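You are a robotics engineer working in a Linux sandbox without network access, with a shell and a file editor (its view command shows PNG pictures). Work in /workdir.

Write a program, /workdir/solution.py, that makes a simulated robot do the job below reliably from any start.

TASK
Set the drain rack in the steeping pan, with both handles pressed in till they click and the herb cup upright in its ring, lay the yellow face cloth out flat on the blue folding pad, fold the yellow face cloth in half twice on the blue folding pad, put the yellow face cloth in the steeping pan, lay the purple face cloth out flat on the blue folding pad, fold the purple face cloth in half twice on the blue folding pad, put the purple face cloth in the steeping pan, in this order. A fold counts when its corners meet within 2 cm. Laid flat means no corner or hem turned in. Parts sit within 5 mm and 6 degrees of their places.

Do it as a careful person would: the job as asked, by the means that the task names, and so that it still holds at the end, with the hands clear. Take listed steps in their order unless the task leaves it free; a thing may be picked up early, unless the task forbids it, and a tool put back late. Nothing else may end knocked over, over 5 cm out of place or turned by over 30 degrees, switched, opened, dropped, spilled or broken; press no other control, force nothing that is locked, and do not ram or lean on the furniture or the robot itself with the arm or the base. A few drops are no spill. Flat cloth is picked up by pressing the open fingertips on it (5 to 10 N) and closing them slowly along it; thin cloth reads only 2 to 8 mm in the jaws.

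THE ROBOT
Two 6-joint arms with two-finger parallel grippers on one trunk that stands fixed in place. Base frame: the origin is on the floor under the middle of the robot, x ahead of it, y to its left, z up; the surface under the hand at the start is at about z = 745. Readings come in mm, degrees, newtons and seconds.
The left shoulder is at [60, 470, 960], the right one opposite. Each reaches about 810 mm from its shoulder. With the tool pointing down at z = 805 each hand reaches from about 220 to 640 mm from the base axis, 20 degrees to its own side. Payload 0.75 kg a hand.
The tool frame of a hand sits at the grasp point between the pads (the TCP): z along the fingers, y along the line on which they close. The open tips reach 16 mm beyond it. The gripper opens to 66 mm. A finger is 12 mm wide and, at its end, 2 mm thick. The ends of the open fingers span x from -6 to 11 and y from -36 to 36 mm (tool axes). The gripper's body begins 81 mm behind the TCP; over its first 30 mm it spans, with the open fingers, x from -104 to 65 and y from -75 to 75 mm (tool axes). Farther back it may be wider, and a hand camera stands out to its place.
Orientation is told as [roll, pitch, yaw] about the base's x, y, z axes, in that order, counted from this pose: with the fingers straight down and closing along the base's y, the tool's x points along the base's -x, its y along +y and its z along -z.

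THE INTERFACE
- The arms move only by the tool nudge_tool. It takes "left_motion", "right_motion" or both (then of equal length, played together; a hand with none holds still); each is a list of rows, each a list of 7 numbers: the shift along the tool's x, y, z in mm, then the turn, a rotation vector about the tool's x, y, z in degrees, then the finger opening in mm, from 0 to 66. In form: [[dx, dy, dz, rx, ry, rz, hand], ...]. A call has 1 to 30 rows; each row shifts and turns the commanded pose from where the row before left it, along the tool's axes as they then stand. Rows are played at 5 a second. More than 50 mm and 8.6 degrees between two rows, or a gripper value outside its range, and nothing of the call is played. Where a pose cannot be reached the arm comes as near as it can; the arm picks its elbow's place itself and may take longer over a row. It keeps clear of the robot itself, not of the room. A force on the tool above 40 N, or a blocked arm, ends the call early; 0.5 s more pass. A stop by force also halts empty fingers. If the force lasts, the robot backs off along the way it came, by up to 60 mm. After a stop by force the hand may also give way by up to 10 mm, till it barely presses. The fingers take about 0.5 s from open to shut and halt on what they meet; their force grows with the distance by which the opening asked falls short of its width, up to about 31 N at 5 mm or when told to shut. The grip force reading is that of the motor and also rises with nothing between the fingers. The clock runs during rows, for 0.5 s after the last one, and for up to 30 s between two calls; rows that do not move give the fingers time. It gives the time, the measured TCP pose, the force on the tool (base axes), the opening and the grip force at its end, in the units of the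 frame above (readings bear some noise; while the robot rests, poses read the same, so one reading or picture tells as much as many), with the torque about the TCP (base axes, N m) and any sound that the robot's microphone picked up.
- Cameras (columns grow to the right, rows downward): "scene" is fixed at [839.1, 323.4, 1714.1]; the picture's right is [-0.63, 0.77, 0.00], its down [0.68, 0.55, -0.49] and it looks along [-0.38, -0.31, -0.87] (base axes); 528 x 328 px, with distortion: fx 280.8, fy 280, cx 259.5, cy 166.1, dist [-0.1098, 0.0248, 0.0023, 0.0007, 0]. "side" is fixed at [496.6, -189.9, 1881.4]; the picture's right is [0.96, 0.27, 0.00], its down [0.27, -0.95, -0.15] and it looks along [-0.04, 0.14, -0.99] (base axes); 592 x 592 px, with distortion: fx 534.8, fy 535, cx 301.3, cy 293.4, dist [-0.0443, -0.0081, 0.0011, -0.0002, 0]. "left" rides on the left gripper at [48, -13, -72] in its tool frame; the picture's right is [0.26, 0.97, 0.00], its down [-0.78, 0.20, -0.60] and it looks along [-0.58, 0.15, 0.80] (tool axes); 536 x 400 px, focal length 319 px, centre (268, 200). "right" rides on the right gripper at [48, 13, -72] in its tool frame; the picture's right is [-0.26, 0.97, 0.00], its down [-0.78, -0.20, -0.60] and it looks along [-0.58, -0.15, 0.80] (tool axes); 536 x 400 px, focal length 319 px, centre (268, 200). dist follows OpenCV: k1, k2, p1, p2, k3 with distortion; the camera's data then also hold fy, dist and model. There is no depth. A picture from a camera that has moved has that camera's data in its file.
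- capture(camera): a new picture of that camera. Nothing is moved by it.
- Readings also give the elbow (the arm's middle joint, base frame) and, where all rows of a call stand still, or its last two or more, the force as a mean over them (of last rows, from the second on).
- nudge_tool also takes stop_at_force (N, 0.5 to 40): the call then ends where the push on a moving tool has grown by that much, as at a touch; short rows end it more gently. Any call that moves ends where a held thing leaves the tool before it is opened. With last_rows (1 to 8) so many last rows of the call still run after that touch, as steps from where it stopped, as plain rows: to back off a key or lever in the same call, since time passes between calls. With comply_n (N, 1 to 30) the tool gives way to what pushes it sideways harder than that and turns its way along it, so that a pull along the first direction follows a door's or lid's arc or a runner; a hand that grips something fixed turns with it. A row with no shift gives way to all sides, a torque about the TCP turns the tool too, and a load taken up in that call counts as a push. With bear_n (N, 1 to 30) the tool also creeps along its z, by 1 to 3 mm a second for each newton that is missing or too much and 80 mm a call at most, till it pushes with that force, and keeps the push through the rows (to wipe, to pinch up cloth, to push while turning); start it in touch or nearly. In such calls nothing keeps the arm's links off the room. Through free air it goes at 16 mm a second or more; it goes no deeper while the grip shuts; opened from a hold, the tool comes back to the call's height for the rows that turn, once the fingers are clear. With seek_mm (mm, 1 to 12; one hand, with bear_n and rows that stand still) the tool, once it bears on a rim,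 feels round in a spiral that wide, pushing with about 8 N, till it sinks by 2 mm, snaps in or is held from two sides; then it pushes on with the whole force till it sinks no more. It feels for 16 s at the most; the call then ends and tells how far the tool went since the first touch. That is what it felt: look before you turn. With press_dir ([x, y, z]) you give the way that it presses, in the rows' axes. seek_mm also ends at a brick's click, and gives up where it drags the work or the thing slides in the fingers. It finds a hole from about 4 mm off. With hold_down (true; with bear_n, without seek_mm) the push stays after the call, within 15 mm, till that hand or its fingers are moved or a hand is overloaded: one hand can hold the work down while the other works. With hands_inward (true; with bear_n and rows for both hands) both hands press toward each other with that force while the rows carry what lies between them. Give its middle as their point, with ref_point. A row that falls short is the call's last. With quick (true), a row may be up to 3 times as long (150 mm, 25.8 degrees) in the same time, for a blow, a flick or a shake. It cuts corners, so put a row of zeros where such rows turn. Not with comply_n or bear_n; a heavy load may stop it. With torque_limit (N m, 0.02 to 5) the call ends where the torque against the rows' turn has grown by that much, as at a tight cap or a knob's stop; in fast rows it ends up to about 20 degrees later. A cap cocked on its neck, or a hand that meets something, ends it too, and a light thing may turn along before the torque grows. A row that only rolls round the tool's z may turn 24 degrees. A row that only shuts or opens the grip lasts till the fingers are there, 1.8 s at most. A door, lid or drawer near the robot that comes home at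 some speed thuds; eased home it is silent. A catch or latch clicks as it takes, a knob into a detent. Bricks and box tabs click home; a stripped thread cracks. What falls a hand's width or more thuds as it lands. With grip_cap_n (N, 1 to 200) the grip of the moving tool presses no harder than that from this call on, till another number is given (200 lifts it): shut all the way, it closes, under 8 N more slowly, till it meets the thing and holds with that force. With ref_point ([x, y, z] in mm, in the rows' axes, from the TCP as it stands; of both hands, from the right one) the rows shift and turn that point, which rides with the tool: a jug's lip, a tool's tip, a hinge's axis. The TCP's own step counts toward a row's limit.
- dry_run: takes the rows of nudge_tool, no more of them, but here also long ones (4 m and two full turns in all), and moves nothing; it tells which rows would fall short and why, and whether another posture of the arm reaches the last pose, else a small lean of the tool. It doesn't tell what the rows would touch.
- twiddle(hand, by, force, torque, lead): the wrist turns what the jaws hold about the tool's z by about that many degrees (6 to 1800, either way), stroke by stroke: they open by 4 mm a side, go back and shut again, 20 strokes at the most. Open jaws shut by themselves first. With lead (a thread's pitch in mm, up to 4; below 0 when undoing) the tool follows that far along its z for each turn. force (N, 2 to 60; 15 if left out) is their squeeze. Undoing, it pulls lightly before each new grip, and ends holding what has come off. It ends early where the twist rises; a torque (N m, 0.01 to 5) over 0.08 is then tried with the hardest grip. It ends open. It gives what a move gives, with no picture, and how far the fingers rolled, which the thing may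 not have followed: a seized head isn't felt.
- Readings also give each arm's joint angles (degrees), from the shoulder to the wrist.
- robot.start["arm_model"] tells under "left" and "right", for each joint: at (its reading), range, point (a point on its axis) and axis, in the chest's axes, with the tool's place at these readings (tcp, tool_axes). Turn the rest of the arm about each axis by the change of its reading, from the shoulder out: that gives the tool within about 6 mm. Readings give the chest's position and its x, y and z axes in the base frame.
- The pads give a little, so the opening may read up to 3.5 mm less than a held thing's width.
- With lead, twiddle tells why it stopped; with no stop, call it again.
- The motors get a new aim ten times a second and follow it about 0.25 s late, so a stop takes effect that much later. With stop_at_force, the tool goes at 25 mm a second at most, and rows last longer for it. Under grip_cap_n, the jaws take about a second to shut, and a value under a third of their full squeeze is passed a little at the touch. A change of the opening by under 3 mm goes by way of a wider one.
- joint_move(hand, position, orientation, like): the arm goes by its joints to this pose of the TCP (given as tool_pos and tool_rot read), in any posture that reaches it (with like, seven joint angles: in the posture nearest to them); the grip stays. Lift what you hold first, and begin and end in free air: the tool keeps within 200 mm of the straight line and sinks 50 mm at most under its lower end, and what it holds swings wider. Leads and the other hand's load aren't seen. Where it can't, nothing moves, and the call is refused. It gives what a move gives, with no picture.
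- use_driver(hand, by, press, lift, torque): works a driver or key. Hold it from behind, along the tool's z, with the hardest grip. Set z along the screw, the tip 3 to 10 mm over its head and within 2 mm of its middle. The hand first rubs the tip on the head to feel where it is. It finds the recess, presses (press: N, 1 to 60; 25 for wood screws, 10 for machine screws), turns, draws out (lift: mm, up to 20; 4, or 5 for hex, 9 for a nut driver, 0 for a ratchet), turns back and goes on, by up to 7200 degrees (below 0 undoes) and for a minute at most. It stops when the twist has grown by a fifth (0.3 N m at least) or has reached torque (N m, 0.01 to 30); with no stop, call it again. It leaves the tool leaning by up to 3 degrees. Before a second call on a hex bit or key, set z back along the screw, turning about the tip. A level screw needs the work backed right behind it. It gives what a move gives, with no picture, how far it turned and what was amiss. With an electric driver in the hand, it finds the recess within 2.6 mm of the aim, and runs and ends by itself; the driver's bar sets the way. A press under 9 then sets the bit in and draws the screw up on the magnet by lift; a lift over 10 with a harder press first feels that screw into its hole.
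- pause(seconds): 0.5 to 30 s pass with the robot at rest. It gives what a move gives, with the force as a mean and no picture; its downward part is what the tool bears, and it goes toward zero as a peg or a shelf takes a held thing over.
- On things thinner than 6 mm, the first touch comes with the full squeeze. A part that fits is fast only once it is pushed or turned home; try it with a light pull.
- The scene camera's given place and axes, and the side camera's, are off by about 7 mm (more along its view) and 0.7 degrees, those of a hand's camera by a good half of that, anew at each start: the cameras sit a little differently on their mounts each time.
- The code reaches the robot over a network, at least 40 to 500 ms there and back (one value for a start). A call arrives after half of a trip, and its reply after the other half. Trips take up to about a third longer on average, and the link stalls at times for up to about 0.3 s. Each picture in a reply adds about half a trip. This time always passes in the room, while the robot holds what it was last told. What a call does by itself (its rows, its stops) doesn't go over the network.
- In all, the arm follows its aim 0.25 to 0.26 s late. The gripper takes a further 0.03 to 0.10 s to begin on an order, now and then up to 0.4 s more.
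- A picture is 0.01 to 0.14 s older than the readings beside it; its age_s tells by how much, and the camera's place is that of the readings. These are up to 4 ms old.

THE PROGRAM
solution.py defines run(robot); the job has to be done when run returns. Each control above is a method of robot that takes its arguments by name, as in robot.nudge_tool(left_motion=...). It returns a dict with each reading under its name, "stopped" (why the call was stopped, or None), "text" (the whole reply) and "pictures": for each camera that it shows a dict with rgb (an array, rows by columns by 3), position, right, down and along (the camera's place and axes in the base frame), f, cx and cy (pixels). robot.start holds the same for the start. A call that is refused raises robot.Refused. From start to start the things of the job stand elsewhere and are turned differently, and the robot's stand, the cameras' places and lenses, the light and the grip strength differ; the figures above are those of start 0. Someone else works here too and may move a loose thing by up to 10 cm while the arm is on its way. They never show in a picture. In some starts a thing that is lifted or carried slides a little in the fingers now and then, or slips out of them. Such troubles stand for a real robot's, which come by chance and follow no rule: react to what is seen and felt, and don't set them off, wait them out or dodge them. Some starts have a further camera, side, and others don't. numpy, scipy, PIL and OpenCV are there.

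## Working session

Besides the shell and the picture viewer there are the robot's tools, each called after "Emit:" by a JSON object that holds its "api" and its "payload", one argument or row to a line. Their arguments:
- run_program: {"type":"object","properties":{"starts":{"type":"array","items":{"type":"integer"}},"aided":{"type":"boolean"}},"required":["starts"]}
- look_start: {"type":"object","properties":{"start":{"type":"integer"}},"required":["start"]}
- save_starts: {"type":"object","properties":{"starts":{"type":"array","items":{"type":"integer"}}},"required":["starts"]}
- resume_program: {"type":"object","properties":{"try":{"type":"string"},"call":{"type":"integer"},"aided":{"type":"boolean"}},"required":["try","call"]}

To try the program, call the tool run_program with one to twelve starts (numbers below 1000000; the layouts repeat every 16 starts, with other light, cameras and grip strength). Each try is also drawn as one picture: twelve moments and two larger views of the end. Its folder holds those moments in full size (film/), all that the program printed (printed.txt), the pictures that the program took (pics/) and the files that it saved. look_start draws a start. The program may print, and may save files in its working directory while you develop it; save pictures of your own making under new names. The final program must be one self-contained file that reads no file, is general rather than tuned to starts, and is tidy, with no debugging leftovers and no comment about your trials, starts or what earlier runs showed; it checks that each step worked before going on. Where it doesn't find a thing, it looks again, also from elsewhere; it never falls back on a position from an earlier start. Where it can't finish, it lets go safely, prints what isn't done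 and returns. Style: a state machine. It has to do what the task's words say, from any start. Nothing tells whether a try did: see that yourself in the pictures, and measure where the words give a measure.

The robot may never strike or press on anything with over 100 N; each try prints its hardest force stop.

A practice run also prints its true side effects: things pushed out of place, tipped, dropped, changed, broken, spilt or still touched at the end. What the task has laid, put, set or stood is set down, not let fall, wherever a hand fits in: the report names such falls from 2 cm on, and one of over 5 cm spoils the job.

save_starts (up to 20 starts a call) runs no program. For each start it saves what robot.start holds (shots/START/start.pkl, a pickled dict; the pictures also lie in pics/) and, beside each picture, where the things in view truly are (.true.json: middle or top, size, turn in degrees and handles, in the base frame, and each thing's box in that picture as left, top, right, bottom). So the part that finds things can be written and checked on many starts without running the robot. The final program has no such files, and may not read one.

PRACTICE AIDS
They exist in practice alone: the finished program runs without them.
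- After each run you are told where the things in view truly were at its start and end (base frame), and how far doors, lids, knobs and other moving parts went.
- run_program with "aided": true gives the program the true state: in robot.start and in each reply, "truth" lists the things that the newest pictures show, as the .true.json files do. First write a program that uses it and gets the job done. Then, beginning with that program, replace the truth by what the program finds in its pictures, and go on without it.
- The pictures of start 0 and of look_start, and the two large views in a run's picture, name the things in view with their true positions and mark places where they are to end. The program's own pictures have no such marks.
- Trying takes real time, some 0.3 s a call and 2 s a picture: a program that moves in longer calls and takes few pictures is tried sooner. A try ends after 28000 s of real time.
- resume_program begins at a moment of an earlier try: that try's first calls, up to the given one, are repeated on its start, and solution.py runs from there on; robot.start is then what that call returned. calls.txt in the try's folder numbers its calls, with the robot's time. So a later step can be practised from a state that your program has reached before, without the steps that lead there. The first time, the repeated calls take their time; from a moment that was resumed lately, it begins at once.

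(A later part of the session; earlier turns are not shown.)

View /workdir/tmp/a.png

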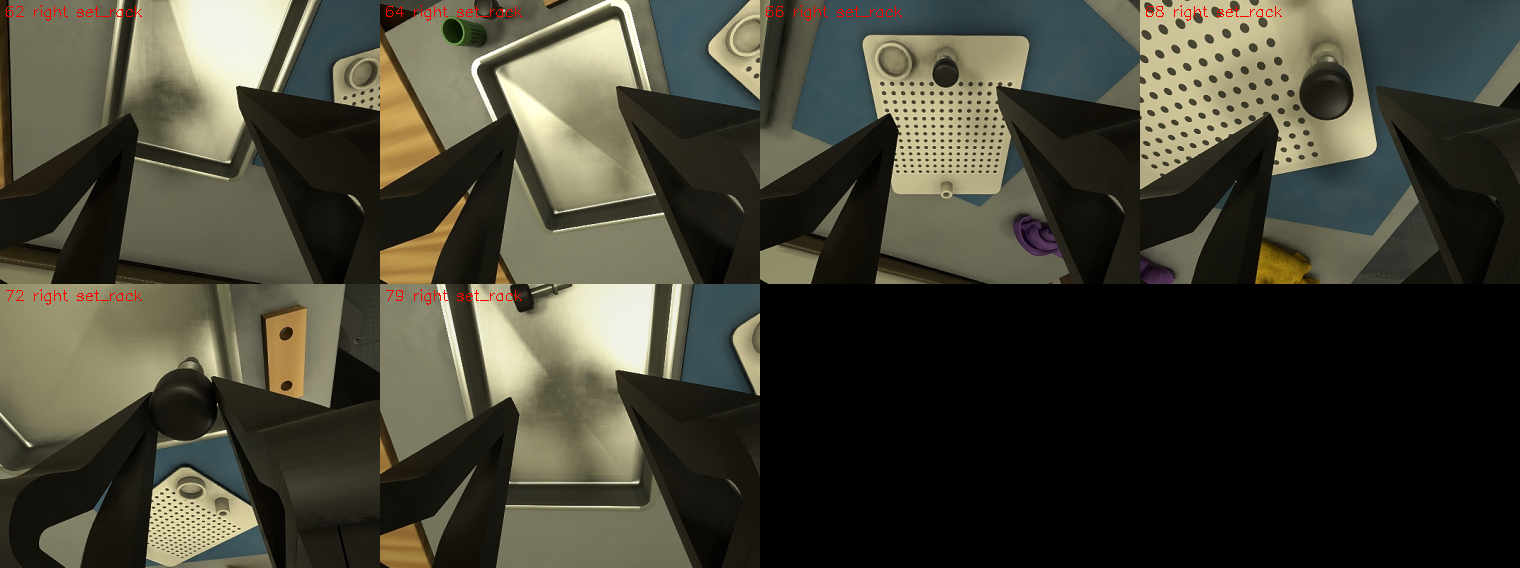

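```bash
cd /workdir; ls; wc -l src/*
```

```text
__pycache__
cl
dev.py
dv.py
ex.sh
exp
fake.py
lg
pics
py
runs
shots
solution.py
src
start0
tmp
  119 src/10_base.py
   54 src/20_kin.py
  224 src/25_body.py
  153 src/30_rack_vision.py
   75 src/35_colour.py
  106 src/40_calib.py
  170 src/45_parts.py
   46 src/50_grasp.py
  287 src/60_assembly.py
  126 src/70_cloth_vision.py
  415 src/75_cloth.py
 1775 total
```

```bash
cd /workdir; cat src/75_cloth.py
```

```text
# ---------------------------------------------------------------- pinching and carrying a cloth

LAYER = 6.0
STRAIGHT_UP = (np.zeros(3), 0)


def at_tips(point, R):
    return Pose(point - R @ TIP_MIDDLE, R)


def holding(hand, point, azimuth, lean=10.0):
    """The shut fingertips at a point, leant away from the shoulder by at least so much and as far as reach asks."""
    twist = wrap(azimuth - bearing(point - hand.shoulder))
    lean = min(lean, 0.28 * (norm((point - hand.shoulder)[:2]) - 200))
    steepest = min(38 + 0.4 * max(point[2] - PAD_Z - 10, 0), 68)
    while True:
        pose = at_tips(point, hand.aim(point, lean, 0, twist))
        if hand.stretch(pose) < LONGEST - 20 or lean >= steepest:
            return pose
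        lean += 2


def laying(point, azimuth, way, roll, lean=10.0):
    """The shut fingertips at a point, pointing back against a level way by roll degrees."""
    return at_tips(point, turn(np.cross(UP, way) * roll) @ tilted(azimuth, lean))


def arch(start, end, angles):
    """Points of an arch over which a hem is turned."""
    span = end - level(start, end[2])
    return [end - span * (1 + math.cos(angle)) / 2 + UP * 0.42 * norm(span) * math.sin(angle) for angle in np.radians(angles)]


def holds(hand):
    return hand.asked < 1 and hand.opening > 0.7


def easiest_lean(hand, pose_for):
    """The cost and the pose of the lean that strains the arm least."""
    options = []
    for lean in range(-20, 39, 4):
        pose = pose_for(lean)
        strain = hand.stretch(pose) - LONGEST
        options.append((0.25 * abs(lean - 12) + 0.5 * max(strain + 40, 0) + 20 * max(strain + 4, 0), lean, pose))
    return min(options, key=lambda option: option[0])


class Pinch:
    """Both open fingertips stand on the cloth beside a corner, and take up its top layer."""

    press = 6.0

    def __init__(self, hand, patch, corner, azimuth, span):
        closing, across = heading(azimuth + 90), heading(azimuth)
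        near = patch.cells[np.linalg.norm(patch.cells - corner.point, axis=1) < 60]
        footing = np.min([patch.depth(near + side * span / 2 * closing + edge * across) for side in (-1, 1) for edge in (-5, 5)], 0)
        spot = near[np.argmax(2 * np.minimum(footing, 5) - np.linalg.norm(near - corner.point, axis=1))]
        self.hand, self.corner, self.azimuth, self.span = hand, corner, azimuth, span
        self.spot = level(spot, PAD_Z + LAYER / 2)
        self.tailward = closing * np.sign(closing @ (corner.point - spot))
        self.anchor = self.spot - self.tailward * span / 2
        self.tab = (corner.point - self.anchor) @ self.tailward
        self.cost, self.lean, self.pose = easiest_lean(hand, lambda lean: at_tips(self.spot, tilted(azimuth, lean)))


class Scoop:
    """One fingertip stands on the pad beside an edge and the other hovers over the cloth; they take up all its layers."""

    press = 3.5

    def __init__(self, hand, point, inward, span, roll, gap):
        across = np.cross(inward, UP)
        self.hand, self.inward, self.span = hand, inward, span
        self.azimuth = bearing(across * np.sign(across @ (point - hand.shoulder)))
        outer_tip = vec(FINGER_TIP[0], -np.sign(heading(self.azimuth + 90) @ inward) * span / 2, FINGER_TIP[2])

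        def pose_for(lean):
            R = turn(across * roll) @ tilted(self.azimuth, lean)
            return Pose(level(point - gap * inward, PAD_Z) - R @ outer_tip, R)

        self.cost, self.lean, self.pose = easiest_lean(hand, pose_for)
        self.spot = self.pose.apply(TIP_MIDDLE)


class Laundry:
    """Lays a cloth out, folds it and puts it in the pan."""

    stretch, plain_high, comb = 4.0, 28.0, 28.0
    roll, roll_high, roll_still, roll_way = 40.0, 32.0, 0.0, 55.0

    def __init__(self, body, pad, colour, rack, posts):
        self.body, self.pad, self.colour, self.rack, self.posts = body, pad, colour, rack, posts
        self.place, self.patch, self.hung = None, None, 0.0
        self.hangs, self.misses, self.best, self.idle, self.dice = 0, 0, 0.0, 0, np.random.default_rng(0)

    def rough_place(self):
        patch = Patch([self.body.look(name) for name in self.body.fixed[-1:]], self.colour, 765)
        return patch.middle if patch.found else None

    def inspect(self):
        """Look from above until the cloth's whole outline has been seen."""
        body, pictures = self.body, []
        target = self.rough_place() if self.place is None else self.place
        for attempt in range(4):
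            if target is None:
                break
            near = [hand for hand in body.hands if norm((target - hand.shoulder)[:2]) < 800]
            ways = {hand: [parked(hand)] for hand in body.hands}
            for hand in near:
                lean = np.clip((norm((target - hand.shoulder)[:2]) - 520) / 7, -28, 14)
                ways[hand] = [hand.viewpoint(level(target, PAD_Z), 480 if len(near) > 1 else 400, lean, 0, (0, 25, -25, 0)[attempt])]
            body.travel(ways, speed=220, spin=38, opening=OPEN)
            pictures += [body.look(hand) for hand in near]
            patch = Patch(pictures, self.colour)
            if patch.found and (len(patch.unseen) < 6 or attempt == 3):
                self.patch, self.place = patch, patch.middle
                return patch
            target = (patch.middle + patch.unseen.mean(0)) / 2 if patch.found else self.rough_place()
        self.place = None
        raise Setback(f"the {self.colour} cloth was not seen")

    def pinches(self, hand, corner, liking):
        """The pinches that a hand can make at a corner, the best first; after misses, wider and turned otherwise."""
        outward, plans = bearing(corner.point - hand.shoulder), []
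        if norm((corner.point - hand.shoulder)[:2]) > 740:
            return []
        for twist in range(-100, 101, 10):
            plan = Pinch(hand, self.patch, corner, outward + twist, min(44 + 6 * self.misses, 56))
            plan.cost += liking(plan.azimuth) + 0.05 * abs(twist) + self.dice.uniform(0, 8 * self.misses)
            if plan.cost < 200 and hand.margin(plan.pose) > 0 and clearance(plan.pose.shifted(UP * 12), plan.span, self.posts) > -4:
                plans.append(plan)
        return sorted(plans, key=lambda plan: plan.cost)

    def pinch_pair(self, left, right):
        """Pinches at two corners for both hands at once, closing across the line between them; None if there are none."""
        toward = bearing(right.point - left.point)
        plans = [self.pinches(hand, corner, lambda azimuth: 0.5 * abs(wrap(azimuth - wish)))[:8]
                 for hand, corner, wish in zip(self.body.hands, (left, right), (toward, toward + 180))]
        for pair in sorted(itertools.product(*plans), key=lambda pair: pair[0].cost + pair[1].cost):
            if self.body.gap({plan.hand: plan.pose for plan in pair}) > 20:
                return pair
        return None

    def bear_down(self, aims, presses):
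        """Go down until each hand stays behind its aim by its press, in mm."""
        downs = {hand: -UP - 0.7 * unit((aim.p - hand.shoulder) * (1, 1, 0)) for hand, aim in aims.items()}
        lacks = presses
        for _ in range(3):
            aims = {hand: aims[hand].shifted(lack * downs[hand]) for hand, lack in lacks.items()}
            if not aims or self.body.travel({hand: [aim] for hand, aim in aims.items()}, speed=40, free=False, ease=False):
                break
            lacks = {hand: presses[hand] - (hand.pose.p[2] - aim.p[2]) for hand, aim in aims.items()}
            lacks = {hand: lack for hand, lack in lacks.items() if lack > 2.5}

    def pinch(self, *plans):
        """Press the open fingertips down, shut them slowly, and lift a little."""
        body = self.body
        high = 14 if self.patch.area < 0.45 * SIDE ** 2 and isinstance(plans[0], Pinch) else 6
        ways = {hand: [parked(hand)] * 2 for hand in body.hands}
        ways.update({plan.hand: [plan.pose.shifted(UP * 70), plan.pose.shifted(UP * (high + 14))] for plan in plans})
        body.travel(ways, speed=200, spin=38, opening=plans[0].span)
        body.travel({plan.hand: [plan.pose.shifted(UP * high)] for plan in plans}, speed=60, free=False)
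        aims = {}
        for plan in plans:
            ground = 0 if np.all(np.abs(self.pad.inverse().apply(plan.spot)[:2]) < PAD_HALF) else TABLE_Z - PAD_Z
            off = plan.hand.tips - plan.spot
            top = max(ground, off[2] - high - 3)
            aims[plan.hand] = plan.pose.shifted(UP * top - off * (0.5, 0.5, 0) * (top <= 0))
        for share in (1.0, 0.7, 0.4):
            self.bear_down(aims, {plan.hand: plan.press * share for plan in plans})
            self.pressed = {plan.hand: (plan.hand.tips - plan.spot, plan.hand.force) for plan in plans}
            steps = [*np.linspace(1, 0, round(max(hand.asked for hand in aims) / 5.5) + 2)[1:], 0, 0]
            if not body.play({hand: [hand.row_to(hand.command.shifted(-0.1 * UP), width) for width in np.multiply(steps, hand.asked)] for hand in aims}):
                break
            for hand in aims:
                hand.asked, aims[hand] = hand.opening, hand.pose
        else:
            body.grip(aims, 0, 1.0)
        self.shut_at = {hand: hand.tips for hand in aims}
        body.travel({hand: [hand.pose.shifted(UP * 22)] for hand in aims}, speed=70, free=False, ease=False)
        self.misses = 0 if all(map(holds, aims)) else self.misses + 1
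        if self.misses:
            raise Setback("the pinch caught no cloth")

    def carry(self, ways, **options):
        """Move with the cloth; a stop that leaves it in the fingers is tried once more."""
        if self.body.travel(ways, **options) and all(map(holds, ways)):
            ahead = min(int(np.argmin([norm(pose.p - hand.pose.p) for pose in way])) for hand, way in ways.items())
            self.body.travel({hand: way[ahead:] for hand, way in ways.items()}, **dict(options, speed=70, spin=20))
        if not all(map(holds, ways)):
            raise Setback("the cloth slipped out of the fingers")

    def let_go(self, exits, width=44.0):
        """Open the hands and rise. An exit tells the level way to leave by, and which finger stays: 1 the rear one, -1 the front one."""
        rows, widths = {}, np.linspace(0, width, 5)[1:]
        for hand, (way, still) in exits.items():
            closing = hand.pose.R[:, 1] * np.sign(hand.pose.R[:, 1] @ way) * still
            poses = [hand.pose.shifted(closing * max(each - hand.opening, 0) / 2 + UP * 0.2 * step) for step, each in enumerate(widths)]
            poses += [poses[-1].shifted(way * share + UP * rise) for share, rise in ((0.33, 3), (0.67, 7), (1, 14), (1.1, 40), (1.1, 70), (1.1, 100))]
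            commands = hand.commands([hand.within_reach(pose) for pose in poses], False)
            rows[hand] = [hand.row_to(command, each) for command, each in zip(commands, [*widths, *[width] * 6])]
        if self.body.play(rows):
            self.body.grip(exits, width, 0.4)
            self.body.travel({hand: [hand.pose.shifted(UP * 90)] for hand in exits}, speed=130, ease=False)

    def recover(self):
        """After a setback: lower whatever is still held, and let go."""
        held = {hand: level(hand.tips, PAD_Z + 25) for hand in self.body.hands if holds(hand)}
        ways = {hand: [holding(hand, point, bearing(point - hand.shoulder))] for hand, point in held.items() if hand.tips[2] > point[2] + 15}
        if ways:
            self.body.travel(ways, speed=120, free=False)
        low = {hand: STRAIGHT_UP for hand in self.body.hands if hand.tips[2] < PAD_Z + 120 or hand.asked < 20}
        if low:
            self.let_go(low)
        self.place = np.mean(list(held.values()), 0) if ways else self.place

    # ---- laying it out

    def hang(self):
        """Let the cloth hang from one corner and trail it out over the pad, away from the pan."""
        body, options = self.body, []
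        for corner in self.patch.corners:
            far = norm(corner.point - self.patch.middle)
            for hand in body.hands:
                plans = self.pinches(hand, corner, lambda azimuth: 0.15 * abs(abs(wrap(azimuth + 90 - bearing(corner.outward), 180)) - 45))
                if plans:
                    keen = 60 * corner.neatness + 0.3 * far - 0.2 * corner.angle - 0.3 * plans[0].cost + self.dice.uniform(0, 15 * self.misses)
                    if self.hung:
                        keen += 0.2 * norm(corner.point - self.dropped)
                    options.append((keen + 100 * hand.sign, len(options), plans[0]))
        if not options:
            raise Setback(f"the {self.colour} cloth is out of reach")
        plan = max(options)[2]
        hand, other = plan.hand, body.other(plan.hand)
        self.pinch(plan)
        azimuth = -hand.sign * (15, 85)[self.hangs % 2]
        top = vec(self.pad.p[0] - 40, hand.sign * 20, PAD_Z + 420)
        self.hangs += 1
        self.carry({hand: [hand.pose.shifted(UP * 80), holding(hand, level(hand.tips, PAD_Z + 330), azimuth, 35), holding(hand, top, azimuth, 45)]},
                   speed=220, spin=38)
        body.go(other, other.viewpoint(top - UP * 250, 480, 38), speed=220, spin=38, opening=OPEN)
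        self.hung = self.measure(hand, other)
        start = vec(top[0], self.pad.p[1] - 95, PAD_Z + self.hung + 20)
        end = vec(top[0], start[1] + self.hung + 70 if hand is body.left else 130, PAD_Z + 14)
        body.go(other, parked(other), speed=220, spin=38)
        self.carry({hand: [holding(hand, start, azimuth, 30), holding(hand, end + (0, -30, 12), azimuth, 20), holding(hand, end, azimuth, 20)]},
                   speed=150)
        combed = heading(azimuth + 90)[1] > 0.7 and self.flipped(plan, azimuth, vec(0, 1, 0))
        self.let_go({hand: (vec(0, self.comb, 0), 1) if combed else STRAIGHT_UP})
        self.place, self.dropped = end - (0, self.hung / 2, 0), end

    def measure(self, hand, other):
        return float(np.clip(hanging_length(self.body.look(other), self.colour, hand.tips), 120, 390))

    @staticmethod
    def flipped(plan, azimuth, way):
        """True if a pinched tab points backward when the hand, turned to an azimuth, draws the cloth along a way."""
        return turn(UP * (azimuth - plan.azimuth)) @ plan.tailward @ way < 0

    def choose_pair(self):
        """The two pinches that are most likely to be at the ends of one hem."""
        patch, options = self.patch, []
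        for left, right in itertools.permutations(patch.corners, 2):
            length, slant = norm(left.point - right.point), abs(wrap(bearing(left.point - right.point) - 90))
            if 0.72 * SIDE < length < 1.2 * SIDE and slant < 105:
                score = left.neatness + right.neatness + math.exp(-((length - SIDE) / 35) ** 2) + math.exp(-(patch.stray(left, right) / 30) ** 2)
                farther = np.cross(left.point - right.point, patch.middle - left.point)[2] > 0
                options.append((score - slant / 160 + 0.4 * farther + self.dice.uniform(0, 0.4 * self.misses), len(options), left, right))
        for score, _, left, right in sorted(options, reverse=True)[:5]:
            pair = self.pinch_pair(left, right) if score > 0.7 else None
            if pair:
                return pair
        return None

    def spread(self, pair):
        """Lift the cloth by two corners, and draw it onto the pad from the far side."""
        back, line = vec(-1, 0, 0), unit(pair[0].corner.point - pair[1].corner.point)
        apart = norm(pair[0].corner.point - pair[1].corner.point)
        width = (pair[0].anchor - pair[1].anchor) @ line + np.clip(SIDE - apart, 0, 20) + self.stretch
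        middle = self.pad.p[1] + np.clip(-self.pad.p[1], -10 if self.patch.area > 0.7 * SIDE ** 2 else 20, 28)
        hem, drop = self.pad.p[0] - PAD_HALF[0] + 20, SIDE - np.mean([plan.tab for plan in pair])
        self.pinch(*pair)
        self.hung = 0.0
        lifts, draws, exits = {}, {}, {}
        for plan in pair:
            hand, azimuth = plan.hand, -plan.hand.sign * 90
            end = vec(hem + max(abs(np.cross(plan.corner.point - plan.anchor, line)[2]), 25), middle + hand.sign * width / 2, PAD_Z)
            lifts[hand] = [hand.pose.shifted(UP * 50), holding(hand, vec(440, end[1], PAD_Z + drop + 70), azimuth, 35),
                           holding(hand, vec(hem + SIDE + 55, end[1], PAD_Z + drop + 25), azimuth, 35)]
            if self.flipped(plan, azimuth, back):
                draws[hand] = [laying(end + (ahead, 0, self.roll_high + up), azimuth, back, self.roll) for ahead, up in ((30, 16), (0, 0))]
                exits[hand] = (back * self.roll_way, self.roll_still)
            else:
                draws[hand] = [holding(hand, end + (ahead, 0, self.plain_high + up), azimuth, 20) for ahead, up in ((30, 16), (0, 0))]
                exits[hand] = STRAIGHT_UP
        self.carry(lifts, speed=190, spin=36)
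        self.carry(draws, speed=130)
        self.let_go(exits)
        self.place = vec(hem + SIDE / 2, middle, PAD_Z)

    def on_pad(self, margin=0.0):
        return np.all(np.abs(self.pad.inverse().apply(self.patch.rim)[:, :2]) < PAD_HALF - margin)

    def work_open(self):
        """One more move toward a flat cloth: a spread while spreads make headway, else a hang."""
        share = self.patch.area / SIDE ** 2
        if not self.misses:
            self.idle = 0 if share > self.best + 0.04 or share > 0.8 else self.idle + 1
            self.best = max(self.best, share)
        ready = self.hung > 1.08 * SIDE or (share > 0.44 and self.idle < 3 and (self.hangs or share > 0.6))
        pair = self.choose_pair() if ready and self.misses < 4 else None
        if pair:
            self.spread(pair)
        else:
            self.best = 0.0
            self.hang()

    # ---- folding it

    beyond, aside, taut = (4.0, 13.0), -10.0, 2.0

    def set_down(self, ways, exits):
        self.carry(ways, speed=90, spin=30, free=False)
        self.body.settle({hand: way[-1] for hand, way in ways.items()}, 1.5, 2)
        self.let_go(exits)

    def find_corners(self, guesses):
        """Where the corners that lie on the pad are, seen by the hands that hold the others."""
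        patch = Patch([self.body.look(hand) for hand in self.body.hands], self.colour)
        found = [min((corner.point for corner in patch.corners), key=lambda point: norm(point - guess), default=guess) for guess in guesses]
        return [point if norm(point - guess) < 25 else guess for point, guess in zip(found, guesses)]

    def fold_once(self):
        """Lay the far hem on the near one, a little toward the right: the second fold pushes it back."""
        quad = self.patch.quad()
        near_right, far_right, far_left, near_left = points = np.array([corner.point for corner in quad])
        side = np.linalg.norm(points - np.roll(points, 1, 0), axis=1).max()
        pair = self.pinch_pair(quad[2], quad[1])
        if pair is None:
            raise Setback("the far corners are out of reach")
        self.pinch(*pair)
        leftward = unit(near_left + far_left - near_right - far_right)
        back = np.cross(UP, leftward)
        anchors = [plan.anchor + self.pressed[plan.hand][0] for plan in pair]
        width = (anchors[0] - anchors[1]) @ leftward + self.taut
        off_middle = (sum(anchors) - far_left - far_right) @ leftward / 2

        def ways(hem, angles, rolls, lean):
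            result = {}
            for plan, near in zip(pair, hem):
                hand, shut = plan.hand, self.shut_at[plan.hand]
                tab = side - (near - shut) @ back
                beside = (sum(hem) / 2 - near) @ leftward + off_middle + self.aside + hand.sign * width / 2
                end = level(near + beside * leftward + (self.beyond[0] - tab) * back, PAD_Z + self.roll_high)
                azimuth = bearing(-hand.sign * leftward)
                result[hand] = [laying(point, azimuth, back, roll, tilt) for point, roll, tilt in zip(arch(shut, end, angles), rolls, lean)]
            return result

        guesses = [near_left - 14 * back, near_right - 14 * back]
        self.carry(ways(guesses, (45, 80, 115), (15, 8, 0), (22, 12, 3)), speed=90, free=False)
        self.hem = self.find_corners(guesses)
        self.set_down(ways(self.hem, (140, 162, 180), self.roll * vec(0.6, 0.9, 1), (10, 10, 10)),
                      {hand: (back * self.roll_way, self.roll_still) for hand in self.body.hands})
        self.place = sum(self.hem) / 2 - back * SIDE / 4

    def edge_point(self, a, b, share):
        """The point of the outline at a share of the way from one corner to the next, and the way inward from there."""
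        along = unit(b.point - a.point)
        inward, point = np.cross(UP, along), a.point + share * (b.point - a.point)
        offsets = self.patch.rim - point
        beside = (np.abs(offsets @ along) < 8) & (np.abs(offsets @ inward) < 40)
        return point + inward * (offsets[beside] @ inward).min(initial=20), inward

    end_span, end_roll, end_gap, end_share, end_high, end_still, end_way, end_lean, end_ahead = 60.0, 20.0, 6.0, 0.3, 28.0, 1.0, 1.0, 20, 0.0

    def fold_twice(self):
        """Lay the left end of the strip on the right one."""
        hand, quad = self.body.left, self.patch.quad()
        point, inward = self.edge_point(quad[2], quad[3], 1 - self.end_share)
        plan = Scoop(hand, point, inward, self.end_span, self.end_roll, self.end_gap)
        self.pinch(plan)
        moved, fixed = self.hem
        way, shut = unit(fixed - moved), self.shut_at[hand]
        tab = (shut - moved) @ way
        end = level(shut + fixed - moved - way * (2 * tab + self.beyond[1]) + np.cross(UP, way) * self.end_ahead, PAD_Z + self.end_high)
        poses = []
        for point in arch(shut, end, (35, 65, 90, 115, 140, 162, 180)):
            options = [laying(point, plan.azimuth, way, -roll, plan.lean) for roll in range(self.end_lean, 57, 2)]
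            poses.append(next((pose for pose in options if hand.stretch(pose) < LONGEST - 12), options[-1]))
        self.set_down({hand: poses}, {hand: (way * self.end_way, self.end_still)})
        self.place = (fixed + self.patch.middle) / 2

    # ---- putting it in the pan

    stow_span, stow_roll, stow_gap, stow_share, stow_high, stow_side = 66.0, 24.0, 6.0, 0.4, 20.0, 0

    def stow(self, below):
        """Take the folded cloth by its open end and lay it on the rack."""
        hand, quad = self.body.right, self.patch.quad()
        point, inward = self.edge_point(quad[self.stow_side], quad[(self.stow_side + 1) % 4], 1 - self.stow_share if self.stow_side else self.stow_share)
        plan = Scoop(hand, point, inward, self.stow_span, self.stow_roll, self.stow_gap)
        self.pinch(plan)
        middle = np.mean([corner.point for corner in quad], 0)
        swing = turn(UP * wrap(bearing(self.rack.R[:, 0]) - plan.azimuth, 90) - UP * 90 * bool(self.stow_side))
        floor, way = level(self.rack.p, PAD_Z + PLATE_Z + below), swing @ inward
        last = floor + swing @ ((plan.spot - middle) * (1, 1, 0)) + way * 8 + UP * self.stow_high
        drop, high = SIDE / 2 - 15, PAD_Z + SIDE / 2 + 110
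        first, R = level(last + way * 105, floor[2]), swing @ plan.pose.R
        self.carry({hand: [at_tips(level(hand.tips + inward * 25, PAD_Z + drop), plan.pose.R), at_tips(level(hand.tips + inward * 35, high), plan.pose.R),
                           at_tips(level(first, high), R), at_tips(first + UP * (drop + 15), R)]}, speed=110)
        self.carry({hand: [at_tips(level(last + way * 45, floor[2] + 0.6 * drop), R), at_tips(last, R)]}, speed=70, free=False)
        self.let_go({hand: STRAIGHT_UP}, 62)
        self.place = floor
```

```bash
cd /workdir; cat src/10_base.py src/20_kin.py src/25_body.py
```

```text
import copy
import itertools
import math

import cv2
import numpy as np
from scipy import ndimage
from scipy.optimize import least_squares
from scipy.spatial.transform import Rotation

UP = np.array([0.0, 0.0, 1.0])
FINGERS_DOWN = np.diag([-1.0, 1.0, -1.0])


# ---------------------------------------------------------------- geometry

def vec(*values):
    return np.array(values, float)


def norm(v):
    return float(np.linalg.norm(v))


def unit(v):
    v = np.asarray(v, float)
    return v / max(norm(v), 1e-9)


def level(point, z):
    return vec(point[0], point[1], z)


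def heading(degrees):
    return vec(math.cos(math.radians(degrees)), math.sin(math.radians(degrees)), 0.0)


def bearing(v):
    return math.degrees(math.atan2(v[1], v[0]))


def wrap(degrees, period=360.0):
    return (degrees + period / 2) % period - period / 2


def turn(rotvec_degrees):
    return cv2.Rodrigues(np.radians(np.asarray(rotvec_degrees, float)))[0]


def rotvec(matrix):
    return Rotation.from_matrix(matrix).as_rotvec(degrees=True)


class Pose:
    """A rigid placement: position p in mm, and axes in the columns of R."""

    def __init__(self, p, R):
        self.p = np.array(p, float)
        self.R = np.array(R, float)

    def __matmul__(self, other):
        return Pose(self.p + self.R @ other.p, self.R @ other.R)

    def inverse(self):
        return Pose(-self.R.T @ self.p, self.R.T)

    def apply(self, points):
        return np.asarray(points, float) @ self.R.T + self.p

    def shifted(self, shift):
        return Pose(self.p + shift, self.R)

    def toward(self, other, share):
        return Pose(self.p + share * (other.p - self.p), turn(share * rotvec(other.R @ self.R.T)) @ self.R)


WORLD = Pose(np.zeros(3), np.eye(3))


def tilted(azimuth, lean):
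    """Tool axes with the fingers leant from straight down toward an azimuth, closing level across it."""
    return turn(UP * azimuth) @ turn([0, -lean, 0]) @ FINGERS_DOWN


def angle_about(axis, a, b):
    return math.degrees(math.atan2(np.cross(a, b) @ axis, a @ b))


class Picture:
    """An image with its lens and the pose of its camera (x right, y down, z along)."""

    def __init__(self, data):
        self.rgb = np.ascontiguousarray(data["rgb"], np.uint8)
        axes = np.column_stack([data["right"], data["down"], data["along"]])
        self.pose = Pose(data["position"], Rotation.from_matrix(axes).as_matrix())
        self.K = np.array([[data["f"], 0, data["cx"] - 0.5], [0, data.get("fy", data["f"]), data["cy"] - 0.5], [0, 0, 1]])
        self.dist = np.array(data.get("dist", np.zeros(5)), float)

    def project(self, points, pose=None):
        pose = pose or self.pose
        q = (np.asarray(points, float) - pose.p) @ pose.R
        xy = q[..., :2] / np.maximum(q[..., 2:], 1.0)
        if self.dist.any():
            k1, k2, p1, p2, k3 = self.dist
            x, y = xy[..., 0], xy[..., 1]
            r2 = np.minimum(x * x + y * y, 2.0)
            gain = 1 + r2 * (k1 + r2 * (k2 + r2 * k3))
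            xy = np.stack([x * gain + 2 * p1 * x * y + p2 * (r2 + 2 * x * x),
                           y * gain + p1 * (r2 + 2 * y * y) + 2 * p2 * x * y], -1)
        return xy * np.diag(self.K)[:2] + self.K[:2, 2]

    def rays(self, pixels):
        pixels = np.asarray(pixels, float)
        xy = cv2.undistortPoints(pixels.reshape(-1, 1, 2), self.K, self.dist).reshape(pixels.shape)
        return np.concatenate([xy, np.ones(pixels.shape[:-1] + (1,))], -1) @ self.pose.R.T

    def at_height(self, pixels, z):
        rays = self.rays(pixels)
        return self.pose.p + rays * ((z - self.pose.p[2]) / np.minimum(rays[..., 2], -1e-3))[..., None]


# ---------------------------------------------------------------- the arm's build

UPPER_ARM, FOREARM, HAND_LENGTH = 305.9, 300.0, 199.7


def arm_frames(shoulder, tool):
    """A point on each of the six joints and its axis, with the elbow up."""
    wrist = tool.p - HAND_LENGTH * tool.R[:, 2]
    span = min(norm(wrist - shoulder), UPPER_ARM + FOREARM - 0.1)
    out = unit(wrist - shoulder)
    side = unit(np.cross(UP, out))
    along = (UPPER_ARM ** 2 - FOREARM ** 2 + span ** 2) / (2 * span)
    elbow = shoulder + along * out + math.sqrt(max(UPPER_ARM ** 2 - along ** 2, 0)) * np.cross(out, side)
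    forearm = unit(wrist - elbow)
    pitch = unit(np.cross(forearm, tool.R[:, 2]))
    return (np.array([shoulder, shoulder, elbow, wrist, wrist, wrist]),
            np.array([UP, side, side, forearm, pitch, tool.R[:, 2]]))


def swung(shoulder, tool, degrees):
    """The tool's pose after each joint has turned by so many degrees."""
    points, axes = arm_frames(shoulder, tool)
    p, R = tool.p, tool.R
    for point, axis, angle in zip(points[::-1], axes[::-1], degrees[::-1]):
        step = turn(axis * angle)
        p, R = point + step @ (p - point), step @ R
    return Pose(p, R)


def joint_steps(shoulder, tool, goal):
    """The joints' turns, in degrees, that lead from a tool pose to one nearby."""
    points, axes = arm_frames(shoulder, tool)
    jacobian = np.vstack([np.cross(axes, tool.p - points).T / HAND_LENGTH, axes.T])
    gap = np.concatenate([np.degrees(goal.p - tool.p) / HAND_LENGTH, rotvec(goal.R @ tool.R.T)])
    return np.linalg.solve(jacobian.T @ jacobian + 1e-4 * np.eye(6), jacobian.T @ gap)


# An arm's errors: six joint zeros, the foot's shift and tilt, two link lengths, the camera's shift and turn.
ERROR_SPREAD = vec(1, 0.5, 0.6, 2.5, 2, 2, 4, 4, 2.5, 0.4, 0.4, 1, 1, 3, 3, 4, 0.25, 0.25, 0.25)


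def true_tool(shoulder, reading, errors):
    """Where the tool truly is when the motors give this reading."""
    points, axes = arm_frames(shoulder, reading)
    tool = swung(shoulder, reading, errors[:6])
    tilt = turn([errors[9], errors[10], 0])
    longer = errors[11] * unit(points[2] - shoulder) + errors[12] * axes[3]
    return Pose(shoulder + errors[6:9] + tilt @ (tool.p + longer - shoulder), tilt @ tool.R)


def true_mount(mount, errors):
    return mount @ Pose(errors[13:16], turn(errors[16:19]))


# ---------------------------------------------------------------- moving

OPEN = 66.0
FINGER_TIP = vec(7.7, 33.4, 17.0)
TIP_MIDDLE = vec(3.5, 0.0, 16.5)
FRICTION = vec(0.18, 1.15, 0.62, 0.2, 0.33, 0.28)
LONGEST = 582.0


class Hand:
    """One arm: what it reads, what it was told, and where it truly is."""

    def __init__(self, side, start):
        self.side = side
        self.sign = 1 if side == "left" else -1
        self.shoulder = vec(*start["arm_model"][side]["point"][1]) + start["chest position"]
        self.errors = np.zeros(len(ERROR_SPREAD))
        self.friction = FRICTION.copy()
        self.droop = vec(0, -0.25, -0.1, 0, 0.05, 0)
        self.way = np.zeros(6)
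        self.take(start)
        self.command = self.reading
        self.mount = self.reading.inverse() @ Picture(start["pictures"][side]).pose
        self.asked = min(self.opening, OPEN)
        self.goal = self.pose

    def take(self, reply):
        angles = Rotation.from_euler("xyz", reply[self.side + "_tool_rot"], degrees=True)
        self.reading = Pose(reply[self.side + "_tool_pos"], angles.as_matrix() @ FINGERS_DOWN)
        self.opening = float(reply[self.side + "_opening"])
        self.force = vec(*reply.get(self.side + "_mean force", reply[self.side + "_ft_force"]))

    @property
    def pose(self):
        return true_tool(self.shoulder, self.reading, self.errors)

    def reading_for(self, pose):
        reading = pose
        for _ in range(4):
            found = true_tool(self.shoulder, reading, self.errors)
            reading = Pose(reading.p + pose.p - found.p, pose.R @ found.R.T @ reading.R)
        return reading

    def stretch(self, pose):
        """How far the wrist would be from the shoulder."""
        return norm(pose.p - HAND_LENGTH * pose.R[:, 2] - self.shoulder)

    def margin(self, pose):
        """How far a pose lies inside what the arm does with ease, in mm or degrees; below zero it lies outside."""
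        points, axes = arm_frames(self.shoulder, pose)
        bend = angle_about(axes[4], axes[3], axes[5])
        return min(LONGEST - self.stretch(pose), norm((points[3] - self.shoulder)[:2]) - 150, bend - 20, 118 - bend,
                   120 - abs(angle_about(axes[3], axes[1], axes[4])), 160 - abs(angle_about(axes[5], axes[4], pose.R[:, 1])))

    def balls(self, pose=None):
        """Rows of centre and radius that together enclose the arm."""
        pose = pose or self.pose
        shoulder, _, elbow, wrist = arm_frames(self.shoulder, pose)[0][:4]
        links = np.vstack([np.linspace(shoulder, elbow, 8), np.linspace(elbow, wrist, 8), np.linspace(wrist, pose.p, 7)[:4]])
        half = self.opening / 2
        gripper = np.array([(2, side * (half + flare), z, radius) for side in (-1, 1)
                            for flare, z, radius in ((1, 11, 9), (7, 0, 12), (12, -15, 17), (17, -35, 24), (10, -65, 36))]
                           + [(48, 0, -72, 36), (-70, 0, -96, 42), (0, 45, -96, 42), (0, -45, -96, 42)])
        return np.vstack([np.column_stack([links, np.full(len(links), 52.0)]),
                          np.column_stack([pose.apply(gripper[:, :3]), gripper[:, 3]])])

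    @property
    def tips(self):
        return self.pose.apply(TIP_MIDDLE)

    def within_reach(self, pose):
        """The pose, drawn level toward the shoulder as far as the arm is too short for it."""
        wrist = pose.p - HAND_LENGTH * pose.R[:, 2] - self.shoulder
        excess = norm(wrist[:2]) - math.sqrt(max((LONGEST + 3) ** 2 - wrist[2] ** 2, 0))
        return pose.shifted(-max(excess, 0) * unit(wrist * (1, 1, 0)))

    def between(self, a, b, count):
        """Poses from one to another; the tool swings about the upright the way that its wrist can go."""
        facings = [bearing(np.cross(pose.R[:, 1], UP)) for pose in (a, b)]
        outward = [bearing(pose.p - self.shoulder) for pose in (a, b)]
        swing = wrap(facings[1] - outward[1]) - wrap(facings[0] - outward[0]) + wrap(outward[1] - outward[0])
        unswung = Pose(b.p, turn(-UP * swing) @ b.R)
        poses = [(a.toward(unswung, share), share) for share in np.linspace(0, 1, count + 1)[1:]]
        return [Pose(pose.p, turn(UP * swing * share) @ pose.R) for pose, share in poses]

    def row_to(self, command, opening):
        step = self.command.inverse() @ command
        shift, spin = step.p, rotvec(step.R)
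        shift, spin = shift * min(1, 49.5 / max(norm(shift), 1)), spin * min(1, 8.5 / max(norm(spin), 1))
        self.command = self.command @ Pose(shift, turn(spin))
        self.asked = float(np.clip(opening, 0, OPEN))
        return [*map(float, shift), *map(float, spin), self.asked]

    def commands(self, poses, ease):
        """Commands that lead each joint by its friction, and at last let it rest where it is wanted."""
        result, before = [], self.reading
        for pose in poses:
            wanted = self.reading_for(pose)
            steps = joint_steps(self.shoulder, before, wanted)
            if np.abs(steps).max() > 0.02 or not result:
                self.way = np.clip(steps / 0.08, -1, 1)
            result.append(swung(self.shoulder, wanted, self.droop + self.friction * self.way))
            before = wanted
        self.goal = poses[-1]
        return result + ([result[-1], swung(self.shoulder, before, self.droop)] if ease else [])

    def learn(self):
        """After a free move, correct each joint's lead by what it fell short."""
        short = np.clip(joint_steps(self.shoulder, self.reading, self.reading_for(self.goal)), -1, 1)
        self.droop = np.clip(self.droop + 0.4 * short, -2.5, 2.5)
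        self.friction = np.clip(self.friction + 0.3 * short * self.way, 0.3 * FRICTION, 2 * FRICTION)

    def aim(self, point, lean, toward=0.0, twist=0.0):
        """Tool axes at a point: leant away from the shoulder, that lean swung by toward, the tool turned by twist."""
        outward = bearing(point - self.shoulder)
        return turn(heading(outward + toward + 90) * -lean) @ turn(UP * (outward + twist)) @ FINGERS_DOWN

    def viewpoint(self, point, distance, lean=0.0, toward=0.0, twist=0.0):
        """A pose from which the camera sees a point between the fingertips, leant more if the arm is too short."""
        sight = unit(TIP_MIDDLE - self.mount.p)
        while True:
            R = self.aim(point, lean, toward, twist)
            pose = Pose(point - R @ (self.mount.p + sight * distance), R)
            if self.stretch(pose) < LONGEST - 10 or lean > 60:
                return pose
            lean, toward = lean + 2, toward * 0.95


class Body:
    """Both arms and the cameras."""

    def __init__(self, robot):
        self.robot = robot
        self.left, self.right = Hand("left", robot.start), Hand("right", robot.start)
        self.hands = (self.left, self.right)
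        self.fixed = [name for name in ("scene", "side") if name in robot.start["pictures"]]
        self.heard = ""

    def gap(self, poses):
        """The room left between the arms when they take these poses."""
        a, b = (hand.balls(poses.get(hand)) for hand in self.hands)
        return float((np.linalg.norm(a[:, None, :3] - b[:, :3], axis=2) - a[:, 3:] - b[:, 3]).min())

    def other(self, hand):
        return self.right if hand is self.left else self.left

    def play(self, rows, **options):
        """Play rows for each hand named; tells why they were stopped, if they were."""
        for first in range(0, len(next(iter(rows.values()))), 30):
            motions = {hand.side + "_motion": part[first:first + 30] for hand, part in rows.items()}
            reply = self.robot.nudge_tool(**motions, **options)
            self.heard += reply["text"]
            for hand in self.hands:
                hand.take(reply)
                if hand.side + " hand out of reach" in reply["text"]:
                    hand.command = swung(hand.shoulder, hand.reading, hand.droop + 0.5 * hand.friction * hand.way)
                    hand.goal = hand.pose
            if reply["stopped"]:
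                for hand in rows:
                    hand.command, hand.goal = hand.reading, hand.pose
                return reply["stopped"]
        return None

    def travel(self, ways, speed=170.0, spin=30.0, opening=None, ease=True, free=True, **options):
        """Lead each hand through its poses; the hands keep in step."""
        starts = {hand: hand.pose for hand in ways}
        tracks = {hand: [] for hand in ways}
        for leg in range(max(map(len, ways.values()))):
            ends = {hand: way[min(leg, len(way) - 1)] for hand, way in ways.items()}
            seconds = 0.2
            for hand in ways:
                first = hand.between(starts[hand], ends[hand], 4)[0]
                seconds = max(seconds, 4 * norm(first.p - starts[hand].p) / speed,
                              4 * norm(rotvec(first.R @ starts[hand].R.T)) / spin)
            for hand in ways:
                tracks[hand] += map(hand.within_reach, hand.between(starts[hand], ends[hand], math.ceil(5 * seconds)))
            starts = ends
        rows = {hand: [hand.row_to(command, hand.asked if opening is None else opening)
                       for command in hand.commands(track, ease)] for hand, track in tracks.items()}
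        stopped = self.play(rows, **options)
        if ease and free and not stopped:
            for hand in ways:
                hand.learn()
        return stopped

    def go(self, hand, *poses, **options):
        return self.travel({hand: poses}, **options)

    def settle(self, goals, within=1.0, tries=3):
        """Repeat the last bit of a free move until the hands are where they should be."""
        for _ in range(tries):
            off = {hand: [pose] for hand, pose in goals.items() if norm((hand.pose.p - pose.p) * (1, 1, 0.3)) > within}
            if not off:
                break
            self.travel(off)

    def reset(self, hand, pose):
        """Go to a pose in free air by the joints, which also tells the command exactly."""
        command = hand.reading_for(pose)
        angles = Rotation.from_matrix(command.R @ FINGERS_DOWN).as_euler("xyz", degrees=True)
        reply = self.robot.joint_move(hand=hand.side, position=command.p.tolist(), orientation=angles.tolist())
        for each in self.hands:
            each.take(reply)
        hand.command, hand.goal = (hand.reading, hand.pose) if reply["stopped"] else (command, pose)

    def grip(self, hands, opening, seconds=0.2, **options):
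        count = max(1, round(5 * seconds))
        return self.play({hand: [hand.row_to(hand.command, width) for width in np.linspace(hand.asked, opening, count + 1)[1:]]
                          for hand in hands}, **options)

    def look(self, source):
        """A new picture from a hand or a fixed camera, placed in the true frame."""
        if isinstance(source, str):
            picture = Picture(self.robot.capture(camera=source)["pictures"][source])
            picture.tool = None
        else:
            picture = Picture(self.robot.capture(camera=source.side)["pictures"][source.side])
            source.reading = picture.reading = picture.pose @ source.mount.inverse()
            picture.tool, picture.opening = source.pose, source.opening
            picture.pose = picture.tool @ true_mount(source.mount, source.errors)
        picture.balls = np.vstack([hand.balls() for hand in self.hands if hand is not source])
        return picture
```

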